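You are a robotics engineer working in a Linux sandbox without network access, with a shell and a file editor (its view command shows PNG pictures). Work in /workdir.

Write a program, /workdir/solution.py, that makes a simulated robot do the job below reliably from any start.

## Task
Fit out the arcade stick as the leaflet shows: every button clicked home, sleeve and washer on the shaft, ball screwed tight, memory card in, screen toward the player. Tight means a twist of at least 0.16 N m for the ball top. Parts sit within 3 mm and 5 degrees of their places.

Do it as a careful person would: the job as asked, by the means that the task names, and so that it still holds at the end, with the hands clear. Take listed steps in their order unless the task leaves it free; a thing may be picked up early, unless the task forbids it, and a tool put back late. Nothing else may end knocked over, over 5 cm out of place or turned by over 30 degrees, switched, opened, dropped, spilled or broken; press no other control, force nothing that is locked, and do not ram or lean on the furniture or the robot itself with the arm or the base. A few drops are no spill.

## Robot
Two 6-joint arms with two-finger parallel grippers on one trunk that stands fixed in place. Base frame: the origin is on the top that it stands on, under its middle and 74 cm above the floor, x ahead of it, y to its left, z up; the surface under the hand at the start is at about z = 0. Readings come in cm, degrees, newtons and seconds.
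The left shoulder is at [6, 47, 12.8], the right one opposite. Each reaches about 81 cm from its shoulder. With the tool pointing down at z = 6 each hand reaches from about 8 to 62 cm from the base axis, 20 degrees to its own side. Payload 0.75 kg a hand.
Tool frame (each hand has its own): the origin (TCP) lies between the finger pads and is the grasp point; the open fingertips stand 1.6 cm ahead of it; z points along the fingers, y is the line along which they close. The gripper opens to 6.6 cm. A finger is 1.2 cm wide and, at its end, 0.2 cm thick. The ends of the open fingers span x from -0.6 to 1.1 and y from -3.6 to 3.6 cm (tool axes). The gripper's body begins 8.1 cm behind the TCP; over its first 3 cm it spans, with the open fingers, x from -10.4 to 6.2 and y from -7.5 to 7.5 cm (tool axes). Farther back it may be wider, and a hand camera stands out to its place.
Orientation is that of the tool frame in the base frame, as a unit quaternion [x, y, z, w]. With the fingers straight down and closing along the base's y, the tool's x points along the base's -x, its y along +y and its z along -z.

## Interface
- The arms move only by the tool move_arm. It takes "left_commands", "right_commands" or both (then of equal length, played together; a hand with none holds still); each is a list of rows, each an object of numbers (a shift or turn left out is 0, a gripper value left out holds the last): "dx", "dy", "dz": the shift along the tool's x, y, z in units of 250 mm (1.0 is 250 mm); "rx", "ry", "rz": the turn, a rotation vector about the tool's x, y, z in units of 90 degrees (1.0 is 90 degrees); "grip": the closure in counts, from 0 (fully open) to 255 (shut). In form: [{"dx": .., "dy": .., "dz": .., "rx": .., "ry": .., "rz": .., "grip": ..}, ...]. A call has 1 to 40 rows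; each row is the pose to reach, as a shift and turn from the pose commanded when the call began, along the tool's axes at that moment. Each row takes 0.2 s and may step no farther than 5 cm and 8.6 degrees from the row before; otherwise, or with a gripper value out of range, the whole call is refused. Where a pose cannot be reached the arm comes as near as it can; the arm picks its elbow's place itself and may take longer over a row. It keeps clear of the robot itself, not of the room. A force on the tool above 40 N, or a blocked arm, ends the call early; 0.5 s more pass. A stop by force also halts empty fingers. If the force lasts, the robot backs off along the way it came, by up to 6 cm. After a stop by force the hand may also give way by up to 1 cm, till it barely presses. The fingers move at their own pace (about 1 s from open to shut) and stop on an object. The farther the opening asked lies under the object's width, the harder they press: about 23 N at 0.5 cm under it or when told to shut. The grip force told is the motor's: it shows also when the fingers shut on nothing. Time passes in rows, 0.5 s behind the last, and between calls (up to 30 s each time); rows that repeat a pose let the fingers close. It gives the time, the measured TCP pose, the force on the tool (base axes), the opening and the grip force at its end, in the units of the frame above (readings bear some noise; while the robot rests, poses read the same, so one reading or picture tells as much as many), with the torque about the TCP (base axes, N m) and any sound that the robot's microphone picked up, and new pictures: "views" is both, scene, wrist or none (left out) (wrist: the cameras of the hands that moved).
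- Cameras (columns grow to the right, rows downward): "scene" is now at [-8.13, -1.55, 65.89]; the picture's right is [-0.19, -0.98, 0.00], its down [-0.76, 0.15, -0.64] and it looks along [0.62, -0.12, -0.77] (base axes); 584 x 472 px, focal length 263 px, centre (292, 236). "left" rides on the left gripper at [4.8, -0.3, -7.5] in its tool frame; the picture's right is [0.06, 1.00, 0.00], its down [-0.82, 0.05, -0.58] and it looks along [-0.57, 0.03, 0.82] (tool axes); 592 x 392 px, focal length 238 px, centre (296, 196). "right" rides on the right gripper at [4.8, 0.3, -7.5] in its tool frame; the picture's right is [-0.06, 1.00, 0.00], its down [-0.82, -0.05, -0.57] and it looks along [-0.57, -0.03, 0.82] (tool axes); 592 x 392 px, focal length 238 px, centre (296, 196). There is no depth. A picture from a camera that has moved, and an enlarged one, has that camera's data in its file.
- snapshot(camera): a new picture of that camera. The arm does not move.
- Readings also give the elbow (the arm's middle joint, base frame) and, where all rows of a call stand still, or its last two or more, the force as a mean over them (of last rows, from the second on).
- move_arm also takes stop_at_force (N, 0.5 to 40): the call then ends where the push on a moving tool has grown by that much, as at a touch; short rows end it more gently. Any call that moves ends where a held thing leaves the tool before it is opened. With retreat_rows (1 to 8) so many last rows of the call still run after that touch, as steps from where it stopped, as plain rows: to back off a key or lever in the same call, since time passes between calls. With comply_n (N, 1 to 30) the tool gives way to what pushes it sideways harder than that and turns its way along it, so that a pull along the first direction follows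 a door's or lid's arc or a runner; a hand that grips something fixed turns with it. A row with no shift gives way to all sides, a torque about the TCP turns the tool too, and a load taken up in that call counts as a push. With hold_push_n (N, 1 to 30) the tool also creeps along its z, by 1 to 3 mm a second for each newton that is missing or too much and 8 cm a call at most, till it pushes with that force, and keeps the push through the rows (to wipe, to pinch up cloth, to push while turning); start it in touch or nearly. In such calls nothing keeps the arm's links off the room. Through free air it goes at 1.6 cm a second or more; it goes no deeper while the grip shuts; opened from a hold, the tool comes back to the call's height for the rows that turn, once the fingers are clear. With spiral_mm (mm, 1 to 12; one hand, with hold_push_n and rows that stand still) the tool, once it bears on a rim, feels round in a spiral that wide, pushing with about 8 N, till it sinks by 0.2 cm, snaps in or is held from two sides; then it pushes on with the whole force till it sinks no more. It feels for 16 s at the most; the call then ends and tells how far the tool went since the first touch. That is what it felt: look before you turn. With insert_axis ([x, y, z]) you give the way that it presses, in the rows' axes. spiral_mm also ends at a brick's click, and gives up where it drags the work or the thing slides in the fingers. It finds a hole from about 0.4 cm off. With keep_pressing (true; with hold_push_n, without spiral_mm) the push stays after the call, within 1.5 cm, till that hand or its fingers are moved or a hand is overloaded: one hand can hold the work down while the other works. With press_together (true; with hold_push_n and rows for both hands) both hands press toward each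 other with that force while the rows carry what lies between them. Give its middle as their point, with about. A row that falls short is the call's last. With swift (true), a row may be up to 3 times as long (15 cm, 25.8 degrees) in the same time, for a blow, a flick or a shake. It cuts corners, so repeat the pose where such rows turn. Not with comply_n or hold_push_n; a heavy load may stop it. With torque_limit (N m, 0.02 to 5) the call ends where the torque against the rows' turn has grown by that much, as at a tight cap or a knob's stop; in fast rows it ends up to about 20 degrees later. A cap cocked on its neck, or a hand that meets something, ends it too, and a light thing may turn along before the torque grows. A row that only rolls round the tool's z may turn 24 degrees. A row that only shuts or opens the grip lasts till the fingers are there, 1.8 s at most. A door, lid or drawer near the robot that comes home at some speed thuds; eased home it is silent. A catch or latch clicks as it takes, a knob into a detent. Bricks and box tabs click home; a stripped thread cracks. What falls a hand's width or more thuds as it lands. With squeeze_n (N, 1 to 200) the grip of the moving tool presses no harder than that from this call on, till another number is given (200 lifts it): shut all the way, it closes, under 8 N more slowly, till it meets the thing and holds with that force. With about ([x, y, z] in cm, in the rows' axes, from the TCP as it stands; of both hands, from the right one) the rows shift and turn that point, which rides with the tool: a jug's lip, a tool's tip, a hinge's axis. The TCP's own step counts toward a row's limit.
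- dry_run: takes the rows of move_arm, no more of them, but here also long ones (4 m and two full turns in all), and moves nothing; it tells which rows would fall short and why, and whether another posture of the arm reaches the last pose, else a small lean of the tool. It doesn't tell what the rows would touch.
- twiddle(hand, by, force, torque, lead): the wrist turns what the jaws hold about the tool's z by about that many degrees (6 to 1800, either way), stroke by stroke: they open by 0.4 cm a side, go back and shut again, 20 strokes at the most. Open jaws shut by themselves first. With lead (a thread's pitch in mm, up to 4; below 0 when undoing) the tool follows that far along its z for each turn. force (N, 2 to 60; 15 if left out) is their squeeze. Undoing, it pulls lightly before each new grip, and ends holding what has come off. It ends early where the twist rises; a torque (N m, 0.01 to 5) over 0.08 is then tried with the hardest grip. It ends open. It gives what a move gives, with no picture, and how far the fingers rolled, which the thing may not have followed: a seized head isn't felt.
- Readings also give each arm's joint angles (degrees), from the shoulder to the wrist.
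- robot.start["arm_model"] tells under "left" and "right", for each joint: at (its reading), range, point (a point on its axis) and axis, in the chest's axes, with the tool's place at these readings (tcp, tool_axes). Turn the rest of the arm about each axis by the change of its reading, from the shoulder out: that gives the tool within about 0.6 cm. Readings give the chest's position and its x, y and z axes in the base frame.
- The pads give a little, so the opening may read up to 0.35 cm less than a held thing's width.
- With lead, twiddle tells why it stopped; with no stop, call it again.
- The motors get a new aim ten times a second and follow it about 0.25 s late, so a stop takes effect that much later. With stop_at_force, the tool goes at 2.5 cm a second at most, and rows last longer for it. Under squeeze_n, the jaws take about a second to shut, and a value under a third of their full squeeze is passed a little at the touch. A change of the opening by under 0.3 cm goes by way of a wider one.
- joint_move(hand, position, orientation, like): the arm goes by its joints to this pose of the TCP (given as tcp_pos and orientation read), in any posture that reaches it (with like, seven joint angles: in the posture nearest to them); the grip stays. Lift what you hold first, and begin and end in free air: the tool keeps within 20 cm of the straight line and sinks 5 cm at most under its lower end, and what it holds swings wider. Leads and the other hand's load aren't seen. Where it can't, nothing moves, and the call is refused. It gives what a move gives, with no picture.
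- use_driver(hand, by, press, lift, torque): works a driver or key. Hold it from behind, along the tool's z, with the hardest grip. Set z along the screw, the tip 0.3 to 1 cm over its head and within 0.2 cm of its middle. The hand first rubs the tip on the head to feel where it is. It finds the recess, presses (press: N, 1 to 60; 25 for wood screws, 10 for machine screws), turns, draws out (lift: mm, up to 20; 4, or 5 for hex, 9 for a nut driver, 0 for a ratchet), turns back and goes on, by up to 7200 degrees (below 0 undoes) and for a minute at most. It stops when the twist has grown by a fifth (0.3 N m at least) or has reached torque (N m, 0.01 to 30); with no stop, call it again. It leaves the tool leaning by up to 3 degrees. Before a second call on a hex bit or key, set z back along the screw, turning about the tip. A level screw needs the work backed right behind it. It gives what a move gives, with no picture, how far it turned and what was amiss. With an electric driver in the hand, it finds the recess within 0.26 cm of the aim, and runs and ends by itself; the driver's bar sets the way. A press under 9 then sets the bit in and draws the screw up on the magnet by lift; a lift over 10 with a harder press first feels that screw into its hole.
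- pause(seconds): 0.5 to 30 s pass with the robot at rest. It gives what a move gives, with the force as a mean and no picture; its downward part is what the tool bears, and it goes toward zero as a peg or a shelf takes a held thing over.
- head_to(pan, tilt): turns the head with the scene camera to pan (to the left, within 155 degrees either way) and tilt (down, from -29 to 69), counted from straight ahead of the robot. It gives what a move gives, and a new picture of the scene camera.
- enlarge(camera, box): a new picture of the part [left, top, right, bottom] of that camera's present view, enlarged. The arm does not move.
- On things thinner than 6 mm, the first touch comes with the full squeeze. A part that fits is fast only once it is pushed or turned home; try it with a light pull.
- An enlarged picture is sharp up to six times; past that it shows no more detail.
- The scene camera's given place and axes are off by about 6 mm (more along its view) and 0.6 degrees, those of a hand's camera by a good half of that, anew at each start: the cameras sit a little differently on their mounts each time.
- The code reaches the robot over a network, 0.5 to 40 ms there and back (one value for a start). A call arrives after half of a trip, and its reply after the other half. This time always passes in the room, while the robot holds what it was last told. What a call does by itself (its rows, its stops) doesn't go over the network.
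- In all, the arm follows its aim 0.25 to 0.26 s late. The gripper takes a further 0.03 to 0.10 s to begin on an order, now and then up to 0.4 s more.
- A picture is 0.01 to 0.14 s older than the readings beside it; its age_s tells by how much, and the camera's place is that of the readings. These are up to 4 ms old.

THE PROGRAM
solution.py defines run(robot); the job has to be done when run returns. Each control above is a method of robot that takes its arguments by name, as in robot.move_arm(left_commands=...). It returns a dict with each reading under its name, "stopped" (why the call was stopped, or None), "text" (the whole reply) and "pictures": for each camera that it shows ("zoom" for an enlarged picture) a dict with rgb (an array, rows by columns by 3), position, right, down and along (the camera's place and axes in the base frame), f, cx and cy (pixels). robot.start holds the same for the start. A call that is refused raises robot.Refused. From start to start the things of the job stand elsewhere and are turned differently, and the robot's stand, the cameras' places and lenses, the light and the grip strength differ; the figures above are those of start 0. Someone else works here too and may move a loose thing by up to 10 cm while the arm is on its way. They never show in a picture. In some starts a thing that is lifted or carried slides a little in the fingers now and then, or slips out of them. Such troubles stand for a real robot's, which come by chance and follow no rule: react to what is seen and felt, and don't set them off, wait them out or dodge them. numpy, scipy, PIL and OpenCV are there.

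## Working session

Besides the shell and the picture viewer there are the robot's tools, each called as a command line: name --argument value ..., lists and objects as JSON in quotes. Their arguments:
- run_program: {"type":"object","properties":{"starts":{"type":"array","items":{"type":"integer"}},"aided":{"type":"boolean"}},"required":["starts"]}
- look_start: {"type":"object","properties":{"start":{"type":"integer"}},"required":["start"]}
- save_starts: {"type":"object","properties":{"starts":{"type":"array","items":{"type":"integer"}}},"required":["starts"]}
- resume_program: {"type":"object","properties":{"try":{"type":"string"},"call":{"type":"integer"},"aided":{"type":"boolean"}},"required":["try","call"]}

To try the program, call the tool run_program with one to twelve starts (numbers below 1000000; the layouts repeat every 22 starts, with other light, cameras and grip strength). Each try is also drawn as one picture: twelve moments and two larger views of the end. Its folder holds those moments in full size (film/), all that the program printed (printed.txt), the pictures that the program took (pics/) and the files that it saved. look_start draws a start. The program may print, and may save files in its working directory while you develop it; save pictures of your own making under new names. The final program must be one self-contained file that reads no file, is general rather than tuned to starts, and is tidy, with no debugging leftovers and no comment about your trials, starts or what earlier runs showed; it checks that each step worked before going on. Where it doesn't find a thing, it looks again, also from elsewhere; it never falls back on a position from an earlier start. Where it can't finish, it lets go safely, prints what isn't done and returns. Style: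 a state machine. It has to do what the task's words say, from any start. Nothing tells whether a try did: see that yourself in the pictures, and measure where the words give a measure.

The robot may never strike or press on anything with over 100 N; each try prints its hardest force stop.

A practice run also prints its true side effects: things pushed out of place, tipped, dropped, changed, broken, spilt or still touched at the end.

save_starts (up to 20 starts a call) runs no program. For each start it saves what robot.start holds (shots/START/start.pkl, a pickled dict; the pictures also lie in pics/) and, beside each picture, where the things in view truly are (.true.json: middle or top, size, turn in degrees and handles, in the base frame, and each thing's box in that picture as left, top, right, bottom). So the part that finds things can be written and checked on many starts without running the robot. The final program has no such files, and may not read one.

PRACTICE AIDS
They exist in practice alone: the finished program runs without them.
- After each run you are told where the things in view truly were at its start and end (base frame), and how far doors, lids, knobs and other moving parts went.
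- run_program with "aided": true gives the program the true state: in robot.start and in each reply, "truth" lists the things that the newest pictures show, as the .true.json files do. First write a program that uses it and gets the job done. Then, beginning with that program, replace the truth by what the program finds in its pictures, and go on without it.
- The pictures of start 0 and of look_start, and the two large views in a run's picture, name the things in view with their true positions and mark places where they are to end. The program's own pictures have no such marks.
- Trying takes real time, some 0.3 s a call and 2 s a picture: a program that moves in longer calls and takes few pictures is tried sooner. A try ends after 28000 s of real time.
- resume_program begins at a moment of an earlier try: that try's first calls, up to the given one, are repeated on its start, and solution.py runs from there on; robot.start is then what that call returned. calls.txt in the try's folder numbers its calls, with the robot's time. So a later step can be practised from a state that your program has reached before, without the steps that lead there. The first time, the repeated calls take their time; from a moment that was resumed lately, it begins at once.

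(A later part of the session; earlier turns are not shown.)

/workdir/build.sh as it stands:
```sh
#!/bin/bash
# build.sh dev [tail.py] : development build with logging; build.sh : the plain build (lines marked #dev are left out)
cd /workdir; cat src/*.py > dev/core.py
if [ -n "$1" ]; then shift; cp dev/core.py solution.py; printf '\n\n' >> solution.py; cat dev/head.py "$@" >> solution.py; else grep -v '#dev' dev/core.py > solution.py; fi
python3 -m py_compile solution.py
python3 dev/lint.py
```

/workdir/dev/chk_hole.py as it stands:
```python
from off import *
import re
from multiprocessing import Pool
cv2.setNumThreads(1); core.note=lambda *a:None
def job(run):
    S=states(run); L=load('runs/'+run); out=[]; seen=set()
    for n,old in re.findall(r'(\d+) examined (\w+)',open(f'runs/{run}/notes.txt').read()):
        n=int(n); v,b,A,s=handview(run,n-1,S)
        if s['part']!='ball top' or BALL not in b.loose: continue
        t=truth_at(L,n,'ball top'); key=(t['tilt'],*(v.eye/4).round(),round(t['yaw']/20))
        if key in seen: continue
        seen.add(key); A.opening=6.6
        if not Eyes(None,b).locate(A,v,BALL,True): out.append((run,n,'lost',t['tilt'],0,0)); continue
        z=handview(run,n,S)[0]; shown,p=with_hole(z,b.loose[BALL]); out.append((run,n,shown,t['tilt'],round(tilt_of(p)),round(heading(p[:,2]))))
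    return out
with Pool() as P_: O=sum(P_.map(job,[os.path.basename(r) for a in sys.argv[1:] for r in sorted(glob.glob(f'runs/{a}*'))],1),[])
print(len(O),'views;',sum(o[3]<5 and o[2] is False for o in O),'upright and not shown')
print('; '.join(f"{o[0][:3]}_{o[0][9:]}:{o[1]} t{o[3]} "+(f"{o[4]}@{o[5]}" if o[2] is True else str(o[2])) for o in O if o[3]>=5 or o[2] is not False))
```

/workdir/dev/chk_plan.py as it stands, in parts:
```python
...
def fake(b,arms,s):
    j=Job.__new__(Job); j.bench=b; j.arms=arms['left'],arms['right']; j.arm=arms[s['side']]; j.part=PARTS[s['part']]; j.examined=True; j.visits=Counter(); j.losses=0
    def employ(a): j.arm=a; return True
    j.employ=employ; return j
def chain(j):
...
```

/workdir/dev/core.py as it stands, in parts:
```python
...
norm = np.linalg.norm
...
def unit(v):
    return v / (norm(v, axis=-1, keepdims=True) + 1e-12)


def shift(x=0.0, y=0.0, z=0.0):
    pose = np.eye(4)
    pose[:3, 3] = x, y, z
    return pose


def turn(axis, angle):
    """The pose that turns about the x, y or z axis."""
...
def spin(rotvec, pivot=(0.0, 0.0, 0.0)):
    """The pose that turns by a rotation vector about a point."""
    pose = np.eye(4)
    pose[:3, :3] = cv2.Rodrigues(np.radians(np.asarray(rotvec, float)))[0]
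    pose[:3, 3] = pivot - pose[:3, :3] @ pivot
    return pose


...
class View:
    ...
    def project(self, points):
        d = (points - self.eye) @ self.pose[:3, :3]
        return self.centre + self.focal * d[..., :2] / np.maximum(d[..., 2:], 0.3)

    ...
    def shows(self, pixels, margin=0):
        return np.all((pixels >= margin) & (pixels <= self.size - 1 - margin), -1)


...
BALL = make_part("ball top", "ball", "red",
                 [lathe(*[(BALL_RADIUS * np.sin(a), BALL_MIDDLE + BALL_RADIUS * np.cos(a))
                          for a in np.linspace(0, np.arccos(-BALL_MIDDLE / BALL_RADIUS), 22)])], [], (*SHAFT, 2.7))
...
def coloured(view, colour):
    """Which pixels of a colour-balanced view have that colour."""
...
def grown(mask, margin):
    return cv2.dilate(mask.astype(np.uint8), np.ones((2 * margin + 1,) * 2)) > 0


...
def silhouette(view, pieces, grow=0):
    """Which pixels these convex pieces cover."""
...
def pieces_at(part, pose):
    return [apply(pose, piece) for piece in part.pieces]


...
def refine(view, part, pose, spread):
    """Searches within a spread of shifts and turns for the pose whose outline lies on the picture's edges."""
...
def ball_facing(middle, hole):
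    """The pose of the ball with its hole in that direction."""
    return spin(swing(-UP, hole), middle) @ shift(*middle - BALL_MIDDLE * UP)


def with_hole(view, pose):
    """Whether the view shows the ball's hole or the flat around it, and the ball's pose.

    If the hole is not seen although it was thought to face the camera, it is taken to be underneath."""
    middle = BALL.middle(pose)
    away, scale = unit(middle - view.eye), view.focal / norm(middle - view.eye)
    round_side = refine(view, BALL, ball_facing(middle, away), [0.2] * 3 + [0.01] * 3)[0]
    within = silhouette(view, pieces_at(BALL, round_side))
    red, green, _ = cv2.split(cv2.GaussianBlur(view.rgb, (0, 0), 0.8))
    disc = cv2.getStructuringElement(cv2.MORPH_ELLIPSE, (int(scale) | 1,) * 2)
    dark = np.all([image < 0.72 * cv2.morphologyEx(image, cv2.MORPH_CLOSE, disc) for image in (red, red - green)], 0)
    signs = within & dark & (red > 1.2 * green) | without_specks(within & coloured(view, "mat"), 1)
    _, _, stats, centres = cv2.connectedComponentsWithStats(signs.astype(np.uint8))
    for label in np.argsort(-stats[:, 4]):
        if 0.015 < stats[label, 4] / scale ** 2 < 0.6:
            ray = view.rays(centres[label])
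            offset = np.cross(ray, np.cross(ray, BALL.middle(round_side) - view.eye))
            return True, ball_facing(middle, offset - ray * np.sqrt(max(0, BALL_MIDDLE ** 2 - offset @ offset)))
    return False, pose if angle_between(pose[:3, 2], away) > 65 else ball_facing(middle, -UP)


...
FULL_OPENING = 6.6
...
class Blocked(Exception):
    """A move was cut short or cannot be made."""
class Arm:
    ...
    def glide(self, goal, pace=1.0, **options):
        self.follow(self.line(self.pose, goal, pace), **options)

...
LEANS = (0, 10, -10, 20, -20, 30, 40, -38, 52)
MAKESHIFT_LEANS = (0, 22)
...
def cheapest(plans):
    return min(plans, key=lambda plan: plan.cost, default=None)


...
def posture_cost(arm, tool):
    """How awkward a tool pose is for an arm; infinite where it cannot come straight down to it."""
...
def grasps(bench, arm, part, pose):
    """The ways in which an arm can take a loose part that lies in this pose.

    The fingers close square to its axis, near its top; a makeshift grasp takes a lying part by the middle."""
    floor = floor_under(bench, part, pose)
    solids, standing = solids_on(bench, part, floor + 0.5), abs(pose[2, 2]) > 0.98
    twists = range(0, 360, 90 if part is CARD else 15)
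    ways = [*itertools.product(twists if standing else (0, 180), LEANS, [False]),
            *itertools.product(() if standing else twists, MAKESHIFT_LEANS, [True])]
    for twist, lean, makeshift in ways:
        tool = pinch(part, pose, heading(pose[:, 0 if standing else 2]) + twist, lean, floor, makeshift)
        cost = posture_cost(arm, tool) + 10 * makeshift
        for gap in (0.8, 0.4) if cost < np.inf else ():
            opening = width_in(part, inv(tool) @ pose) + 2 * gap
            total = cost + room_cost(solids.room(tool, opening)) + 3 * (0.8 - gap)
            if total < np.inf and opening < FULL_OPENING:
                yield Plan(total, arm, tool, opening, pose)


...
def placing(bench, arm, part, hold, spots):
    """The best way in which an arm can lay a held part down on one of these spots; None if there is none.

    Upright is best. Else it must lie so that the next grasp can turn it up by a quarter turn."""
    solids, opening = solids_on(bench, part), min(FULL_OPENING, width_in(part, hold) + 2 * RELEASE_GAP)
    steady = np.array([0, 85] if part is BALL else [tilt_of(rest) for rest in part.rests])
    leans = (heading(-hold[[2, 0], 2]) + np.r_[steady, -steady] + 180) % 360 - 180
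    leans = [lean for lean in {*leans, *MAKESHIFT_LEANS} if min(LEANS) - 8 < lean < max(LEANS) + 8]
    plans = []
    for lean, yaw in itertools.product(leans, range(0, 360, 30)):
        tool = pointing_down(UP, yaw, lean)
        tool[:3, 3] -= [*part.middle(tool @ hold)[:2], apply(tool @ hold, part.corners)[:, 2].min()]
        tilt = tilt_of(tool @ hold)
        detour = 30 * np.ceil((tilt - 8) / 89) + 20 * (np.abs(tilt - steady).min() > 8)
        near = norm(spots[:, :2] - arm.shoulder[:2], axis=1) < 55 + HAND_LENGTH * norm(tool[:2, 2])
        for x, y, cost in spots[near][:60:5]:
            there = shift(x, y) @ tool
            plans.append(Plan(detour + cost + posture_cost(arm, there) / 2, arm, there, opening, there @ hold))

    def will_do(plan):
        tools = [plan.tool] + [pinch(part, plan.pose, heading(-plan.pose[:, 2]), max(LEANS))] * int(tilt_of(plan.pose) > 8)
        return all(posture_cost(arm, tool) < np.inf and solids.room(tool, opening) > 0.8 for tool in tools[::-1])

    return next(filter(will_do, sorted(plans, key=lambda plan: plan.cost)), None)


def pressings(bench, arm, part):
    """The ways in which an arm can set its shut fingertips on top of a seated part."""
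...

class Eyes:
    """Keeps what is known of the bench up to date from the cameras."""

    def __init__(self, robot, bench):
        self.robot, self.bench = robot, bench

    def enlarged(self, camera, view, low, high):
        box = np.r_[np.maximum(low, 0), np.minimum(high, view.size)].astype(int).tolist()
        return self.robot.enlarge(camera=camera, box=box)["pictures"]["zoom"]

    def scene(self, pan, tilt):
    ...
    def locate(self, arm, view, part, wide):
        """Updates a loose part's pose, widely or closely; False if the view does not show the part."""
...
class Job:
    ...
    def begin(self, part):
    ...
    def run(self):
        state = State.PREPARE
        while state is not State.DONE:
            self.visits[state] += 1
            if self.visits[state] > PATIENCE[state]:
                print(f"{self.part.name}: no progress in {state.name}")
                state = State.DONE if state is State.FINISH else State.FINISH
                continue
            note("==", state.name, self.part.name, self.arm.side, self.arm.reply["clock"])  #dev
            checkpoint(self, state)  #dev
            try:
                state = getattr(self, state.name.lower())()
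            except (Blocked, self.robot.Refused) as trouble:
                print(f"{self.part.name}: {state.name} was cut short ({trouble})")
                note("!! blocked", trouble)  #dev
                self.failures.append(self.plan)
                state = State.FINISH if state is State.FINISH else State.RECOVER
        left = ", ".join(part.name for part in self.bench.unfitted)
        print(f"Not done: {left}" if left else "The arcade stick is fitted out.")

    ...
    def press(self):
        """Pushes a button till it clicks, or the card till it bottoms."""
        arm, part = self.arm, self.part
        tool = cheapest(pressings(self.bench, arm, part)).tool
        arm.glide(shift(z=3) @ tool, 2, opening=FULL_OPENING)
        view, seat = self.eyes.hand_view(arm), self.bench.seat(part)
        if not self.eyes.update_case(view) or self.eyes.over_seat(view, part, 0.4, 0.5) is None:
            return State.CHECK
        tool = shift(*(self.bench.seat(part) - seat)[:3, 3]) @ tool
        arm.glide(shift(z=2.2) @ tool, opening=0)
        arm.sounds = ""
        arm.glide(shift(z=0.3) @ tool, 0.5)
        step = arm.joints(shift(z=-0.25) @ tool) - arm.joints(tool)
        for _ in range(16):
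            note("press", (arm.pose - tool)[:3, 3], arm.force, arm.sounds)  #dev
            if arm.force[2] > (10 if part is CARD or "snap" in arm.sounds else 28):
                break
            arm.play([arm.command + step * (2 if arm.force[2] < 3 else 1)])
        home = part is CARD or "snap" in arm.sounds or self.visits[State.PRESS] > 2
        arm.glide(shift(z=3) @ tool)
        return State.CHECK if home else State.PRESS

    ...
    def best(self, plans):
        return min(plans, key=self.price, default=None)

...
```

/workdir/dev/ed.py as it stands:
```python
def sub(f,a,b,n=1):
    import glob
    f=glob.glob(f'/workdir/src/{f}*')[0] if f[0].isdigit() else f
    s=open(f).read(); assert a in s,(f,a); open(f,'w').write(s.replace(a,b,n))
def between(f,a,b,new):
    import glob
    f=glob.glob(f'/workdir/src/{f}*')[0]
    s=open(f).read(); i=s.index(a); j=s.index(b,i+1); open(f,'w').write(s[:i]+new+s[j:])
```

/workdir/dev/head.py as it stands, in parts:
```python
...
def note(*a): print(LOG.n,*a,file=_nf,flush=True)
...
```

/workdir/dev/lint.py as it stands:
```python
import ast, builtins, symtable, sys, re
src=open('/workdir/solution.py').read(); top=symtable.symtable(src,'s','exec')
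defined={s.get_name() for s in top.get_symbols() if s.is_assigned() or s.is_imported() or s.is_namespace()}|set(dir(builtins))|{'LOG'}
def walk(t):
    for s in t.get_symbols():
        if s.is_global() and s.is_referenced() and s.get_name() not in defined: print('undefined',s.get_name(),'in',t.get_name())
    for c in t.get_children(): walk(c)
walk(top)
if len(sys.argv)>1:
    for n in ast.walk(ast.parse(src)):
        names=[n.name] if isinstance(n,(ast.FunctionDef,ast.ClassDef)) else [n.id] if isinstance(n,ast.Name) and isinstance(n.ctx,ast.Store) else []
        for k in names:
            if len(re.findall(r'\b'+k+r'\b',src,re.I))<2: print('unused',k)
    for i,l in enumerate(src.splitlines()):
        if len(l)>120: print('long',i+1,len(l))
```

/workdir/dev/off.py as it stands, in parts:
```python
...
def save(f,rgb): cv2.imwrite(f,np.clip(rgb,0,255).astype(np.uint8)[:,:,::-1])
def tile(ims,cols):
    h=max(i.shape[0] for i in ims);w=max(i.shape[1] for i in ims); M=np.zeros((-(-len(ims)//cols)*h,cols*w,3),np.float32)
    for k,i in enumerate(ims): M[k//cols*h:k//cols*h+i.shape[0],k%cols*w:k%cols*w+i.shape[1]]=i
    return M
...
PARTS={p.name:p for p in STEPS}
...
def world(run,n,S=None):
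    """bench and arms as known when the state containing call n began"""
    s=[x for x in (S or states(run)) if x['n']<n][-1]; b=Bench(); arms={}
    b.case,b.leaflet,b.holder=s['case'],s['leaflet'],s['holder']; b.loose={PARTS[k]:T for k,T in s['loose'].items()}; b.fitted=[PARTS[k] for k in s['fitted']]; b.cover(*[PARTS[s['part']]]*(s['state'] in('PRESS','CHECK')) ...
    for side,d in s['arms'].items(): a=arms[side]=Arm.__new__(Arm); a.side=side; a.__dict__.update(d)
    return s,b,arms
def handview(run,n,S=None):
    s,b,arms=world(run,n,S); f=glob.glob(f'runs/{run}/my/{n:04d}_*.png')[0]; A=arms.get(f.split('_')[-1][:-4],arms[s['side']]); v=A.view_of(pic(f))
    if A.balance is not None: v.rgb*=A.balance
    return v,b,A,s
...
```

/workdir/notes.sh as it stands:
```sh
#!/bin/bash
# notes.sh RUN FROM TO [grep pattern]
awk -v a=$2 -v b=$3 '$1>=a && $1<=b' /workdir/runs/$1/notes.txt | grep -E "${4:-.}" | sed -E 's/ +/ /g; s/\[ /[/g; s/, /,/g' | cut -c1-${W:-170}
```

resume_program --try "033_start31" --call 404 --aided true

```text
start 31: the program ran to its end; ended at 1338 s after 387 calls; force stops 0; side effects: none; picture: runs/035_start31/film.png
truly, at the start (base frame, cm): arcade stick case middle [29.1, -15.8, 4.5], turned -93.0 degrees; shaft sleeve middle [9.1, 7.5, 0.7], turned 73.0 degrees; dust washer middle [18.9, 5.4, 1.9], turned -85.0 degrees; memory card middle [17.2, 14.2, 3.3], turned 179.0 degrees; large red button middle [13.7, -10.7, 1.5], turned 45.0 degrees; large yellow button middle [41.4, -34.8, 1.5], turned -36.0 degrees; large green button middle [13.8, -35.9, 1.5], turned -69.0 degrees; large blue button middle [45.2, -24.4, 1.5], turned -9.0 degrees; large white button middle [10.5, -23.8, 1.5], turned -60.0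 degrees; large purple button middle [43.6, -14.4, 1.5], turned -148.0 degrees; small orange button middle [27.6, -46.8, 1.5], turned 7.0 degrees; small pink button middle [39.1, 4.7, 1.5], turned 2.0 degrees; ball top middle [25.3, 0.1, 1.7], turned -17.0 degrees; leaflet middle [59.1, 53.0, 13.3], turned -90.0 degrees; red scrap tray middle [36.3, 34.0, 1.3], turned -90.0 degrees; new fan middle [23.3, 35.5, 2.8], turned -90.0 degrees
truly, at the end (base frame, cm): arcade stick case middle [28.9, -16.0, 4.5], turned -92.0 degrees; shaft sleeve middle [27.9, -7.1, 6.6], turned -31.0 degrees; dust washer middle [27.9, -7.2, 5.4], turned -153.0 degrees; memory card middle [35.2, -14.0, 5.0], turned -92.0 degrees; large red button middle [24.2, -16.6, 4.6], turned 39.0 degrees; large yellow button middle [25.4, -20.4, 4.6], turned 2.0 degrees; large green button middle [25.3, -24.2, 4.6], turned -76.0 degrees; large blue button middle [28.2, -17.4, 4.6], turned 10.0 degrees; large white button middle [29.4, -21.3, 4.6], turned -92.0 degrees; large purple button middle [29.2, -25.1, 4.6], turned -148.0 degrees; small orange button middle [34.8, -23.0, 4.6], turned 48.0 degrees; small pink button middle [34.7, -26.8, 4.6], turned -13.0 degrees; ball top middle [28.0, -7.1, 9.7], turned -11.0 degrees; new fan middle [23.3, 35.5, 2.8], turned -90.0 degrees; fan holder middle [23.3, 35.5, 0.9], turned -90.0 degrees; red scrap tray middle [36.3, 34.0, 1.3], turned -90.0 degrees
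The arcade stick is fitted out.
```

```bash
cd /workdir && W=130 ./notes.sh 035_start31 0 387 'examined|put |choose|lowered|gripped|down 0.0'; cat dev/heldshow.py
```

```text
4 examined False 11 [-0. -0. 1.] [([25.3,0.1,1.7],-17.0,125)]
4 choose 7.8 right 2.5 [24.82 0.44 2.04 -9.98 0.66]
12 gripped [-0.05 -0.09 -0.04 -0.79 0.21] 3.19 3.5 hold [-0.38 -0.05 1.97 0.15 -10.8 ]
21 put [44.11 -48. -0.14 -0.17 -0.41] [-0.01 0. 1. ]
26 examined False -75 [-0.01 0. 1. ] [([44.2,-48.4,1.6],-104.0,131)]
29 examined True -177 [-0.75 -0.02 -0.66] [([44.2,-48.4,1.6],-104.0,131)]
29 choose 37.1 right 0.7 [43.78 -48.36 2.04 0.21 -10. ]
36 gripped [-0.06 0. 0.05 0.22 0.63] 3.31 3.49 hold [-1.37 -0.01 -0.26 -0.17 58.07]
47 down 0.0 0.47 [-3.3 0.1 1.1]
47 put [45.51 -48.77 1.3 -42.88 -73.92] [-0.86 0.5 0.08]
52 examined True 87 [-0.75 0.51 -0.42] [([43.4,-48.0,1.6],-125.0,117)]
52 choose 36.2 right 0.1 [43.08 -48. 2.05 -0. -0. ]
60 gripped [-0.05 0.06 0.03 -0.02 0.82] 3.36 3.49 hold [-1.48 -0.02 -0.13 -0.5 64.77]
71 down 0.0 0.44 [0.6 -0.6 7.9]
71 put [45.53 -48.76 1.25 -43. -73.59] [-0.86 0.5 0.08]
76 examined False 53 [-0.86 0.5 0.08] [([43.6,-47.0,1.6],-118.0,131)]
79 examined True 148 [-0.73 0.17 -0.66] [([43.6,-47.0,1.6],-118.0,131)]
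79 choose 37.2 right 0.8 [43.15 -46.91 2.04 -2.23 -9.75]
87 gripped [-0.12 0.04 -0.04 -0.24 1.3 ] 3.25 3.49 hold [-1.45 -0.01 -0.35 -0.16 57.44]
98 down 0.0 0.44 [3.6 -2.3 6.9]
98 put [45.53 -48.75 1.26 -42.95 -73.69] [-0.86 0.5 0.08]
103 examined True 83 [-0.73 0.54 -0.41] [([43.4,-48.1,1.6],-126.0,117)]
103 choose 36.2 right 0.1 [43.02 -48.02 2.05 -0. -0. ]
110 gripped [-0.07 0.14 -0.01 0.01 0.92] 3.33 3.49 hold [-1.55 -0.08 -0.17 -0.64 65.01]
120 down 0.0 0.41 [-1.4 -0.3 6. ]
120 put [45.45 -48.79 1.23 -43.29 -73.4 ] [-0.86 0.51 0.08]
125 examined False 53 [-0.86 0.51 0.08] [([43.5,-47.1,1.6],-116.0,131)]
128 examined True 151 [-0.74 0.15 -0.66] [([43.5,-47.1,1.6],-116.0,131)]
128 choose 37.1 right 0.8 [43.11 -47.01 2.04 -1.99 -9.8 ]
136 gripped [-0.17 0.08 0.06 -0. 1.17] 3.28 3.49 hold [-1.49 -0.05 -0.24 -0.1 57.49]
146 down 0.0 0.45 [2.6 -0.4 6.9]
146 put [45.49 -48.69 1.26 -42.72 -73.77] [-0.86 0.5 0.08]
151 examined True 82 [-0.73 0.54 -0.41] [([43.3,-48.0,1.6],-127.0,117)]
151 choose 36.2 right 0.1 [42.96 -47.97 2.05 -0. -0. ]
159 gripped [-0.1 0.15 -0.03 0.08 1.14] 3.33 3.49 hold [-1.58 -0.07 -0.19 -0.31 64.65]
169 down 0.0 0.42 [-0.8 0.1 7.4]
169 put [45.54 -48.75 1.24 -42.86 -73.6 ] [-0.86 0.5 0.08]
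174 examined False 53 [-0.86 0.5 0.08] [([43.5,-47.0,1.6],-116.0,131)]
177 examined True 153 [-0.74 0.14 -0.66] [([43.5,-47.0,1.6],-116.0,131)]
177 choose 37.1 right 0.8 [43.12 -46.91 2.04 -1.86 -9.82]
185 gripped [-0.01 0.07 -0.15 0.23 1.27] 3.22 3.49 hold [-1.36 -0.08 -0.48 -0.47 57.42]
195 down 0.0 0.44 [-0.4 -0.1 5.9]
195 put [45.52 -48.74 1.26 -43.05 -73.38] [-0.86 0.5 0.09]
200 examined True 85 [-0.74 0.53 -0.42] [([43.4,-48.0,1.6],-126.0,117)]
200 choose 36.2 right 0.1 [43.04 -47.96 2.05 -0. -0. ]
208 gripped [-0.13 0.12 -0.03 0.39 1.28] 3.33 3.49 hold [-1.58 -0.03 -0.21 -0.47 64.19]
218 down 0.0 0.42 [-0.9 -0.9 6.2]
218 put [45.45 -48.76 1.23 -43.01 -73.36] [-0.86 0.5 0.09]
223 examined False 53 [-0.86 0.5 0.09] [([43.9,-48.3,1.7],-117.0,100)]
226 examined True 77 [-0.84 0.5 -0.2 ] [([43.9,-48.3,1.7],-117.0,100)]
226 choose 35.7 right 0.0 [43.54 -48.22 2.05 -0. -0. ]
234 gripped [-0.04 0.12 0.05 0.36 1.19] 3.31 3.5 hold [-1.62 -0.07 0.21 0.2 77.52]
244 down 0.0 0.42 [2.3 -1.4 9.6]
244 put [45.64 -48.73 1.24 -42.52 -73.82] [-0.86 0.5 0.08]
249 examined True 84 [-0.74 0.53 -0.42] [([43.3,-48.2,1.6],-102.0,117)]
249 choose 36.2 right 0.1 [43.03 -48.11 2.05 -0. -0. ]
256 gripped [-0.04 0.11 -0.09 0.2 1.1 ] 3.31 3.49 hold [-1.51 -0.08 -0.26 -0.63 64.46]
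266 down 0.0 0.38 [-3.4 0.2 6.4]
266 put [45.49 -48.77 1.2 -43.29 -73.17] [-0.86 0.51 0.09]
271 examined False 52 [-0.86 0.51 0.09] [([44.5,-48.3,1.7],-128.0,84)]
274 examined True 48 [-0.85 0.52 0.11] [([44.5,-48.3,1.7],-128.0,84)]
274 choose 12.2 right 4.7 [43.88 -48.09 1.94 -19.89 -32.38]
282 gripped [-0.12 0.13 -0.17 0.58 1.03] 3.25 3.49 hold [1.38 0.05 1.52 -0.28 46.89]
291 put [44.23 -48.02 -0.11 -0.25 -0.28] [-0. 0. 1.]
297 examined False 1 [-0. 0. 1.] [([44.8,-48.2,1.6],-173.0,0)]
300 examined False 1 [-0. 0. 1.] [([44.8,-48.2,1.6],-173.0,0)]
303 examined False 1 [-0. 0. 1.] [([44.8,-48.2,1.6],-173.0,0)]
307 examined False 1 [-0. 0. 1.] [([44.8,-48.2,1.6],-173.0,0)]
310 examined False 1 [-0. 0. 1.] [([44.8,-48.2,1.6],-173.0,0)]
310 choose 0.8 right 0.0 [44.34 -48.07 2.05 0. -0. ]
320 gripped [-0.2 0.11 -0.15 0.39 1.77] 3.31 3.5 hold [-0.26 -0.14 1.89 0.68 -2.04]
330 lowered [-0.09 -0.09 3.35 -1.05 -0.62] [-0.4 0. -2.1] [([28.3,-7.0,10.3],-11.0,0)]
from off import *
ims=[]
for a in sys.argv[1:]:
    run,n=a.split(':'); n=int(n)
    for f in [f for f in sorted(glob.glob(f'runs/{run}/my/*.pkl')) if int(f[-8:-4])>=n][:3]:
        mount,hold,op,name=pickle.load(open(f,'rb')); v=View.of(pic(glob.glob(f[:-4]+'_*.png')[0])); v.pose=mount; p=PARTS[name]
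        c=p.middle(hold); q=v.project(c); h=(2.6 if p is not CARD else 5)*v.focal/norm(c-v.eye); w,_=cropped(v,q-h,q+h); z=160/h; w=View(cv2.resize(w.rgb,None,fx=z,fy=z),w.pose,w.focal*z,(w.centre+.5)*z-.5)
        ims.append(draw(w,p,hold,(w.rgb/255)**.7*255))
save('/tmp/m1.png',tile(ims,3 if len(ims)<7 else 6))
```

```bash
cd /workdir && rm -f /tmp/m?.png; cat > /tmp/a.py <<'EOF'
from off import *
core.note=lambda *a:None
ims=[]
for run,n in [('035_start31',n) for n in (4,26,76,223)]:
    v,b,A,s=handview(run,n-1); A.opening=6.6; Eyes(None,b).locate(A,v,BALL,True); view=handview(run,n)[0]; pose=b.loose[BALL]
    middle = BALL.middle(pose)
    away, scale = unit(middle - view.eye), view.focal / norm(middle - view.eye)
    round_side,sh = refine(view, BALL, ball_facing(middle, away), [0.2] * 3 + [0.01] * 3)
    within = silhouette(view, pieces_at(BALL, round_side))
    m=coloured(view,'mat'); print(scale,sh,(m&within).sum()/scale**2,away)
    im=view.rgb.copy(); im[m&within]=[0,0,255]; im[~within&grown(within,1)]=255
    im=im[70:322,170:422].copy();  cv2.putText(im,str(n),(2,14),0,.5,(255,255,0)); ims.append(im)
save('/tmp/m2.png',tile(ims,4))
EOF
./py /tmp/a.py; ./py dev/heldshow.py 033_start73:298; ./py - <<'EOF'
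from off import *
a,b=[cv2.imread(f'/tmp/m{k}.png')[:,:,::-1] for k in (1,2)]; save('/tmp/m1.png',tile([a,b],1))
EOF
```

```text
56.051269744415826 0.484375 0.0006365889344548611 [ 0.34  0.28 -0.9 ]
56.18808365159716 0.796875 0.017737793163123475 [ 0.42 -0.03 -0.9 ]
56.140215730856006 0.78125 0.006980307044763861 [ 0.39  0.05 -0.92]
56.41973760142996 0.75 0.0 [ 0.41 -0.03 -0.91]
```

View /tmp/m1.png

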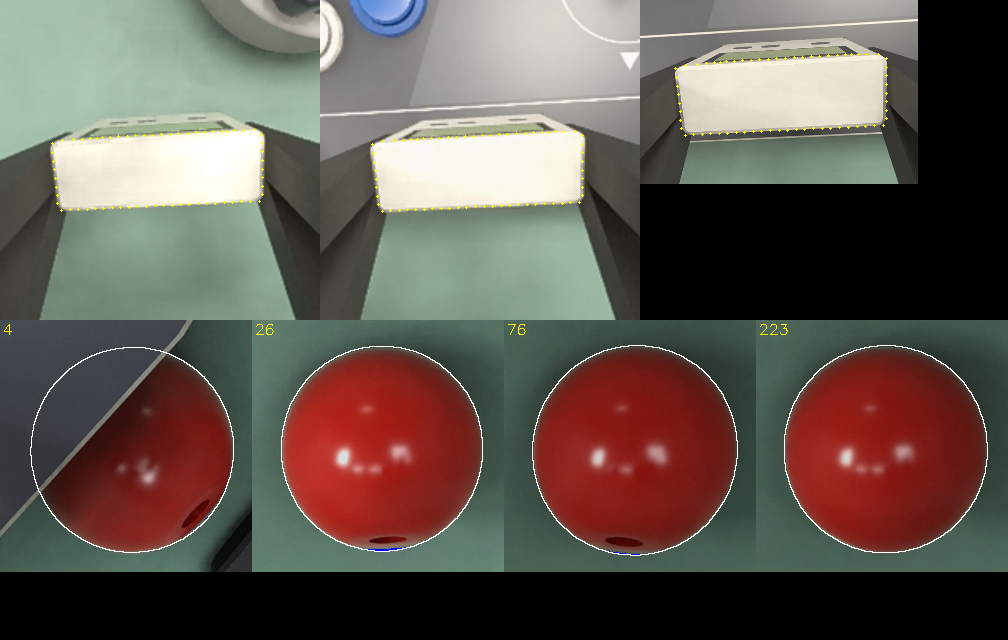

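```bash
cd /workdir && cat > /tmp/e.py <<'EOF'
from ed import *
between('30','''    dark = np.all([image''','''    signs =''','''    dark = red < 0.75 * np.minimum(cv2.morphologyEx(red, cv2.MORPH_CLOSE, disc), np.percentile(red[within], 80))
''')
sub('50','''        cost = posture_cost(arm, tool) + 10 * makeshift
''','''        cost = posture_cost(arm, tool) + 10 * makeshift + max(0, -lean) / 8 * (part is not BALL)
''')
sub('50','''    The fingers close square to its axis, near its top; a makeshift grasp takes a lying part by the middle."""''',
'''    The fingers close square to its axis, near its top; a makeshift grasp takes a lying part by the middle.
    Leaning back costs more, since the camera then looks along the part and sees its slant badly."""''')
sub('50','''    steady = np.array([0, 85] if part is BALL else''','''    steady = np.array(range(0, 100, 8) if part is BALL else''')
sub('50','''        detour = 30 * np.ceil((tilt - 8) / 89) + 20 * (np.abs(tilt - steady).min() > 8)
''','''        detour = tilt if part is BALL else 30 * np.ceil((tilt - 8) / 89) + 20 * (np.abs(tilt - steady).min() > 8)
''')
sub('50','''    Upright is best. Else it must lie so that the next grasp can turn it up by a quarter turn."""''','''    Upright is best. Else it must lie so that the next grasp can turn it up by a quarter turn;
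    the ball, which tends to roll hole up, as nearly upright as may be."""''')
EOF
./py /tmp/e.py && ./build.sh dev; ./py dev/chk_hole.py 027 031 032 033 035; cat dev/chk_plan.py
```

```text
"""chains choose and placing from the poses met in some runs"""
from off import *
from multiprocessing import Pool
core.note=lambda *a:None
def fake(b,arms,s):
    j=Job.__new__(Job); j.bench=b; j.arms=arms['left'],arms['right']; j.arm=arms[s['side']]; j.part=PARTS[s['part']]; j.examined=True; j.visits=Counter(); j.losses=0
    def employ(a): j.arm=a; return True
    j.employ=employ; return j
def chain(j):
    b=j.bench; out=[]
    for k in range(6):
        t0=time.time(); tilt=tilt_of(b.loose[j.part])
        if j.choose() is not State.GRASP: return out+[f'{tilt:.0f} NO GRASP']
        p=j.plan; j.hold=p.hold; nx=j.next_with_part(); out.append(f'{tilt:.0f}({p.arm.side[0]} c{p.cost:.0f} {time.time()-t0:.1f}s)')
        if nx is State.CARRY: return out
        b.loose[j.part]=placing(b,p.arm,j.part,p.hold,free_spots(b,j.part)).pose
    return out+['LOOP']
def job(run):
    out=[]; done=set(); S=states(run)
    for s in S:
        T=s['loose'].get(s['part'])
        if s['state']!='CHOOSE' or T is None or tilt_of(T)<5 and T[2,3]<4 and not (s['part']=='washer' and T[2,3]<1.2): continue
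        if s['part'] in done: continue
        done.add(s['part']); _,b,arms=world(run,s['n']+1,[s]); out.append(f"{run} {s['n']} {s['part']} {T[:3,3].round(0)} "+' '.join(chain(fake(b,arms,s))))
    return '\n'.join(out)
if __name__=='__main__':
    with Pool() as P_: print('\n'.join(P_.map(job,[os.path.basename(r) for a in sys.argv[1:] for r in sorted(glob.glob(f'runs/{a}*'))],1)))multiprocessing.pool.RemoteTraceback: 
"""
Traceback (most recent call last):
  File "/workdir/dev/chk_hole.py", line 14, in job
    z=handview(run,n,S)[0]; shown,p=with_hole(z,b.loose[BALL]); out.append((run,n,shown,t['tilt'],round(tilt_of(p)),round(heading(p[:,2]))))
                                    ~~~~~~~~~^^^^^^^^^^^^^^^^^
  File "/workdir/dev/core.py", line 685, in with_hole
    dark = red < 0.75 * np.minimum(cv2.morphologyEx(red, cv2.MORPH_CLOSE, disc), np.percentile(red[within], 80))
                                                                                 ~~~~~~~~~~~~~^^^^^^^^^^^^^^^^^
IndexError: index -1 is out of bounds for axis 0 with size 0
"""

The above exception was the direct cause of the following exception:

Traceback (most recent call last):
  File "/workdir/dev/chk_hole.py", line 16, in <module>
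    with Pool() as P_: O=sum(P_.map(job,[os.path.basename(r) for a in sys.argv[1:] for r in sorted(glob.glob(f'runs/{a}*'))],1),[])
                             ~~~~~~^^^^^^^^^^^^^^^^^^^^^^^^^^^^^^^^^^^^^^^^^^^^^^^^^^^^^^^^^^^^^^^^^^^^^^^^^^^^^^^^^^^^^^^^^^^^
IndexError: index -1 is out of bounds for axis 0 with size 0
```

```bash
cd /workdir && cat > /tmp/e.py <<'EOF'
from ed import *
sub('70','''            except (Blocked, self.robot.Refused) as trouble:''','''            except (Blocked, self.robot.Refused, *UNUSABLE_PICTURE) as trouble:''')
sub('70','''note("!! blocked", trouble)  #dev''','''note("!! blocked", trouble, "" if isinstance(trouble, Blocked) else __import__("traceback").format_exc())  #dev''')
sub('60','''

class Eyes:''','''
UNUSABLE_PICTURE = (IndexError, ValueError, cv2.error)  # what a picture with nothing in it may give rise to


class Eyes:''')
sub('60',''', float)

UNUSABLE''',''', float)
UNUSABLE''')
sub('70','''        tool = cheapest(pressings(self.bench, arm, part)).tool
        arm.glide(shift(z=3) @ tool, 2, opening=FULL_OPENING)
''','''        self.plan = self.best(pressings(self.bench, arm, part))
        if self.plan is None:
            raise Blocked("no way to press it")
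        arm.glide(shift(z=3) @ self.plan.tool, 2, opening=FULL_OPENING)
''')
sub('70','''[:3, 3]) @ tool
        arm.glide(shift(z=2.2)''','''[:3, 3]) @ self.plan.tool
        arm.glide(shift(z=2.2)''')
sub('dev/chk_hole.py','''        z=handview(run,n,S)[0]; shown''','''        z=handview(run,n,S)[0]
        if not z.shows(z.project(BALL.middle(b.loose[BALL]))): continue
        shown''')
sub('dev/chk_plan.py','''j.part=PARTS[s['part']]; j.examined=True; j.visits=Counter(); j.losses=0''','''j.begin(PARTS[s['part']]); j.examined=True''')
EOF
./py /tmp/e.py && ./build.sh dev; ./py dev/chk_hole.py 027 031 032 033 035; cat > /tmp/a.py <<'EOF'
from chk_plan import *
for t in (180,150,131,117,84,54,39):
  for az in (0,90,180):
    s,b,arms=world('035_start31',30); b.loose[BALL]=ball_facing(np.array([44,-48,1.7]),-(turn('z',az)@turn('y',t))[:3,2]); print(az,*chain(fake(b,arms,s)),end=' | ')
  print()
EOF
./py /tmp/a.py
```

```text
158 views; 88 upright and not shown
031_1:1029 t0 58@28; 031_3:995 t0 49@72; 031_3:1043 t117 118@172; 031_3:1065 t54 False; 031_5:962 t54 False; 031_6:889 t117 114@-67; 031_6:923 t117 111@-39; 031_6:1060 t54 False; 031_6:1140 t54 False; 031_7:1331 t39 False; 031_7:1369 t54 False; 032_22:463 t0 49@1; 032_23:417 t0 62@34; 032_23:420 t0 67@43; 032_23:433 t0 61@34; 032_23:464 t0 50@6; 032_25:487 t0 50@0; 032_27:423 t0 50@-170; 032_28:429 t0 58@19; 032_28:488 t0 50@7; 032_30:439 t0 127@-154; 032_30:442 t0 51@7; 032_51:384 t0 56@23; 033_28:408 t0 60@16; 033_28:440 t0 50@6; 033_31:407 t125 113@-92; 033_31:431 t125 121@-176; 033_31:434 t125 125@-176; 033_31:459 t84 False; 033_31:462 t84 79@148; 033_31:465 t84 False; 033_31:468 t84 False; 033_31:471 t84 87@149; 033_31:666 t154 154@-53; 033_31:690 t131 128@130; 033_31:921 t151 150@-98; 033_31:949 t84 False; 033_31:952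 t84 75@147; 033_31:956 t84 False; 033_31:962 t84 87@150; 033_31:1041 t84 False; 033_31:1044 t84 79@147; 033_31:1047 t84 False; 033_31:1050 t84 False; 033_31:1053 t84 87@149; 033_31:1161 t150 148@-113; 033_31:1189 t117 115@146; 033_31:1192 t117 117@144; 033_31:1318 t84 False; 033_31:1399 t131 127@135; 033_31:1420 t100 False; 033_31:1423 t100 100@158; 033_44:450 t0 49@0; 033_45:385 t0 56@24; 033_45:418 t0 50@-2; 033_47:435 t0 50@0; 033_50:420 t0 51@2; 035_31:4 t125 114@-93; 035_31:26 t131 120@178; 035_31:29 t131 131@-178; 035_31:52 t117 115@146; 035_31:76 t131 124@168; 035_31:79 t131 131@168; 035_31:223 t100 False; 035_31:226 t100 101@149; 035_31:249 t117 115@144; 035_31:271 t84 False; 035_31:274 t84 82@148; 035_31:303 t0 41@147; 035_31:310 t0 50@4
0 0(r c0 0.7s) | 90 0(r c0 0.5s) | 180 0(r c0 0.5s) | 
0 150(r c3 6.9s) 56(r c2 9.2s) 0(r c0 0.6s) | 90 150(r c4 9.6s) 56(r c2 6.9s) 0(r c0 0.5s) | 180 150(r c1 5.5s) 88(r c5 7.8s) 0(r c0 0.5s) | 
0 131(r c3 8.5s) 40(r c0 2.7s) 0(r c0 0.3s) | 90 131(r c4 9.3s) 40(r c0 2.9s) 0(r c0 0.4s) | 180 131(r c1 6.6s) 72(r c4 7.3s) 0(r c0 0.5s) | 
0 117(r c3 8.9s) 24(r c0 1.3s) 0(r c0 0.3s) | 90 117(r c4 9.6s) 24(r c0 1.3s) 0(r c0 0.3s) | 180 117(r c1 7.9s) 56(r c2 5.2s) 0(r c0 0.4s) | 
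0 84(r c3 2.8s) 0(r c0 0.3s) | 90 84(r c4 11.7s) 0(r c0 0.7s) | 180 84(r c1 28.4s) 24(r c0 1.5s) 0(r c0 0.4s) | 
0 54(r c0 4.4s) 0(r c0 0.4s) | 90 54(r c0 6.0s) 0(r c0 0.4s) | 180 54(r c1 3.2s) 0(r c0 0.5s) | 
0 39(r c1 3.3s) 0(r c0 0.3s) | 90 39(r c0 3.2s) 0(r c0 0.3s) | 180 39(r c0 1.7s) 0(r c0 0.3s) | 
```

```bash
cd /workdir && cat > /tmp/e.py <<'EOF'
from ed import *
between('30','''    dark = red < 0.75''','''    signs =''','''    around = cv2.morphologyEx(red * ~grown(~within, 2), cv2.MORPH_CLOSE, disc)
    dark = red < 0.75 * np.minimum(around, np.percentile(red[within], 80)) - 3
''')
sub('50','''    steady = np.array(range(0, 100, 8) if part is BALL else [tilt_of''','''    steady = np.array([tilt_of''')
sub('50','''    leans = [lean for lean in {*leans, *MAKESHIFT_LEANS} if min(LEANS) - 8 < lean < max(LEANS) + 8]
''','''    leans = {*leans[(leans > min(LEANS) - 8) & (leans < max(LEANS) + 8)], *MAKESHIFT_LEANS}
    leans |= {-45, -38, -20, 40, 52, 59} if part is BALL else set()
''')
EOF
./py /tmp/e.py && ./build.sh dev; ./py dev/chk_hole.py 027 031 032 033 035 | sed 's/; [0-9_:]* t[0-9][0-9]* False/&/g' | tr ';' '\n' | grep -E 'views|t0 |t1[0-9][0-9] False|:4 |:407' | tr '\n' ';'; ./py /tmp/a.py
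```

```text
158 views; 033_31:407 t125 113@-92; 033_31:1420 t100 False; 035_31:4 t125 114@-93; 035_31:223 t100 False;0 0(r c0 0.5s) | 90 0(r c0 0.4s) | 180 0(r c0 0.5s) | 
0 150(r c3 14.0s) 53(r c2 4.3s) 0(r c0 0.5s) | 90 150(r c4 19.9s) 53(r c2 4.5s) 0(r c0 0.7s) | 180 150(r c1 17.7s) 92(r c5 6.9s) 0(r c0 0.5s) | 
0 131(r c3 16.9s) 34(r c0 2.1s) 0(r c0 0.5s) | 90 131(r c4 15.7s) 34(r c0 1.8s) 0(r c0 0.4s) | 180 131(r c1 13.0s) 73(r c3 5.0s) 0(r c0 0.4s) | 
0 117(r c3 15.1s) 20(r c0 0.9s) 0(r c0 0.5s) | 90 117(r c4 16.6s) 20(r c0 1.1s) 0(r c0 0.6s) | 180 117(r c1 17.4s) 59(r c2 4.9s) 0(r c0 0.5s) | 
0 84(r c3 2.7s) 0(r c0 0.5s) | 90 84(r c4 4.2s) 0(r c0 0.3s) | 180 84(r c1 12.1s) 26(r c0 0.9s) 0(r c0 0.3s) | 
0 54(r c0 1.8s) 0(r c0 0.3s) | 90 54(r c0 2.8s) 0(r c0 0.3s) | 180 54(r c1 1.5s) 0(r c0 0.3s) | 
0 39(r c1 1.6s) 0(r c0 0.3s) | 90 39(r c0 1.8s) 0(r c0 0.3s) | 180 39(r c0 1.1s) 0(r c0 0.3s) | 
```

```bash
cd /workdir && ./resume.py 033_start31 404
```

```text
call 404 CHOOSE ball top
```

resume_program --try "033_start31" --call 404 --aided true

```text
start 31: the program ran to its end; ended at 943 s after 179 calls; force stops 0; side effects: none; picture: runs/036_start31/film.png
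truly, at the start (base frame, cm): arcade stick case middle [29.1, -15.8, 4.5], turned -93.0 degrees; shaft sleeve middle [9.1, 7.5, 0.7], turned 73.0 degrees; dust washer middle [18.9, 5.4, 1.9], turned -85.0 degrees; memory card middle [17.2, 14.2, 3.3], turned 179.0 degrees; large red button middle [13.7, -10.7, 1.5], turned 45.0 degrees; large yellow button middle [41.4, -34.8, 1.5], turned -36.0 degrees; large green button middle [13.8, -35.9, 1.5], turned -69.0 degrees; large blue button middle [45.2, -24.4, 1.5], turned -9.0 degrees; large white button middle [10.5, -23.8, 1.5], turned -60.0 degrees; large purple button middle [43.6, -14.4, 1.5], turned -148.0 degrees; small orange button middle [27.6, -46.8, 1.5], turned 7.0 degrees; small pink button middle [39.1, 4.7, 1.5], turned 2.0 degrees; ball top middle [25.3, 0.1, 1.7], turned -17.0 degrees; leaflet middle [59.1, 53.0, 13.3], turned -90.0 degrees; red scrap tray middle [36.3, 34.0, 1.3], turned -90.0 degrees; new fan middle [23.3, 35.5, 2.8], turned -90.0 degrees
truly, at the end (base frame, cm): arcade stick case middle [28.9, -15.9, 4.5], turned -92.0 degrees; shaft sleeve middle [28.0, -7.1, 6.6], turned -31.0 degrees; dust washer middle [28.0, -7.1, 5.4], turned -153.0 degrees; memory card middle [35.2, -14.0, 5.0], turned -92.0 degrees; large red button middle [24.3, -16.6, 4.6], turned 39.0 degrees; large yellow button middle [25.5, -20.4, 4.6], turned 2.0 degrees; large green button middle [25.3, -24.2, 4.6], turned -76.0 degrees; large blue button middle [28.3, -17.4, 4.6], turned 10.0 degrees; large white button middle [29.4, -21.3, 4.6], turned -92.0 degrees; large purple button middle [29.3, -25.1, 4.6], turned -148.0 degrees; small orange button middle [34.9, -23.0, 4.6], turned 48.0 degrees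; small pink button middle [34.7, -26.8, 4.6], turned -13.0 degrees; ball top middle [28.1, -7.1, 9.7], turned 122.0 degrees; new fan middle [23.3, 35.5, 2.8], turned -90.0 degrees; fan holder middle [23.3, 35.5, 0.9], turned -90.0 degrees; red scrap tray middle [36.3, 34.0, 1.3], turned -90.0 degrees
The arcade stick is fitted out.
```

```bash
cd /workdir && W=130 ./notes.sh 036_start31 0 387 'examined|put |choose|lowered|blocked'; W=150 ./notes.sh 033_start28 84 98 'held|==|lowered|swept|gripped|in |down'
```

```text
4 examined True -3 [-0.04 -0.92 -0.4 ] [([25.3,0.1,1.7],-17.0,125)]
4 choose 94.3 right 2.5 [24.83 0.44 2.04 -9.99 0.39]
22 put [45.42 -48.75 1.25 -42.93 -74.84] [-0.87 0.5 0.06]
27 examined False -120 [-0.87 0.5 0.06] [([44.4,-48.1,1.7],-120.0,100)]
30 examined True 87 [-0.89 0.42 -0.19] [([44.4,-48.1,1.7],-120.0,100)]
30 choose 23.8 right 4.9 [43.73 -47.93 1.94 -16.16 -34.39]
50 put [42.44 -42.14 -0.01 -6.68 -10.98] [-0.19 0.12 0.97]
56 examined False -5 [-0.19 0.12 0.97] [([43.0,-42.3,1.6],-92.0,0)]
59 examined False -5 [-0.19 0.12 0.97] [([43.0,-42.3,1.6],-92.0,0)]
62 examined False -5 [-0.19 0.12 0.97] [([43.0,-42.3,1.6],-92.0,0)]
65 examined False -5 [-0.19 0.12 0.97] [([43.0,-42.3,1.6],-92.0,0)]
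68 examined False -5 [-0.19 0.12 0.97] [([43.0,-42.3,1.6],-92.0,0)]
68 choose 5.5 right 0.1 [42.62 -42.17 2.05 -0. -0. ]
85 put [44.09 -47.97 -0.18 0.77 -0.22] [-0. -0.01 1. ]
90 examined False 26 [-0. -0.01 1. ] [([44.0,-48.1,1.6],-61.0,0)]
93 examined False 26 [-0. -0.01 1. ] [([44.0,-48.1,1.6],-61.0,0)]
97 examined False 26 [-0. -0.01 1. ] [([44.0,-48.1,1.6],-61.0,0)]
101 examined False 26 [-0. -0.01 1. ] [([44.0,-48.1,1.6],-61.0,0)]
104 examined False 26 [-0. -0.01 1. ] [([44.0,-48.1,1.6],-61.0,0)]
104 choose 0.9 right 0.0 [43.66 -48.42 2.05 -0. -0. ]
122 lowered [0.07 0.03 3.59 -0.56 -1.12] [2. 1. 5.] [([28.4,-7.2,10.5],120.0,0)]
85 gripped [0.08 0.05 0. -0.02 1.52] 3.19 3.35 hold [-0.55 -0.05 2.95 0.05 -21.52]
87 held [-0.78 -0.01 3.19 0.26 -23.99] 0.95 3.19
87 == CARRY blue button right 129.5
89 held [-0.85 -0.01 3.13 0.21 -26.2 ] 0.88 3.19
89 == INSERT blue button right 135.0
92 held [-1.12 -0.01 3.13 0.33 -33.12] 0.72 3.19
94 lowered [0.08 -0.06 -0.27 -0.5 -0.76] [0.9 0.9 0.6] [([31.2,-19.0,7.0],-25.0,12)]
95 down 0.3 0.07 [-0.5 -0.2 -2.1]
96 down 0.0 0.23 [1.3 0.9 2.3]
97 in True [-0.13 0.08 -0.67 0.22 0.4 ] [1.3 0.9 2.3] [([31.3,-18.9,6.6],-25.0,11)]
```

```bash
cd /workdir && ls && wc -l src/*.py && cat build.sh && grep -n "def \|^class " src/60_eyes.py
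```

```text
__pycache__
brief.py
build.sh
dev
mont.py
notes.sh
pics
py
resume.py
runs
shots
solution.py
src
start0
  173 src/10_geom.py
  124 src/20_panel.py
  502 src/30_parts.py
  220 src/40_arm.py
  251 src/50_plan.py
  144 src/60_eyes.py
  545 src/70_job.py
 1959 total
#!/bin/bash
# build.sh dev [tail.py] : development build with logging; build.sh : the plain build (lines marked #dev are left out)
cd /workdir; cat src/*.py > dev/core.py
if [ -n "$1" ]; then shift; cp dev/core.py solution.py; printf '\n\n' >> solution.py; cat dev/head.py "$@" >> solution.py; else grep -v '#dev' dev/core.py > solution.py; fi
python3 -m py_compile solution.py
python3 dev/lint.py
7:class Eyes:
10:    def __init__(self, robot, bench):
13:    def enlarged(self, camera, view, low, high):
17:    def scene(self, pan, tilt):
33:    def survey(self, pan, tilt):
44:    def calibrate(self, arm, shots):
61:        def residuals(x):
76:    def hand_view(self, arm):
81:    def close_up(self, arm, view, points):
90:    def update_case(self, view):
99:    def update_parts(self, arm, view, near, held=None):
110:    def locate(self, arm, view, part, wide):
120:    def held(self, arm, view, part, hold):
127:    def over_seat(self, view, part, height, leeway):
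136:def finger_mask(arm, view):
```

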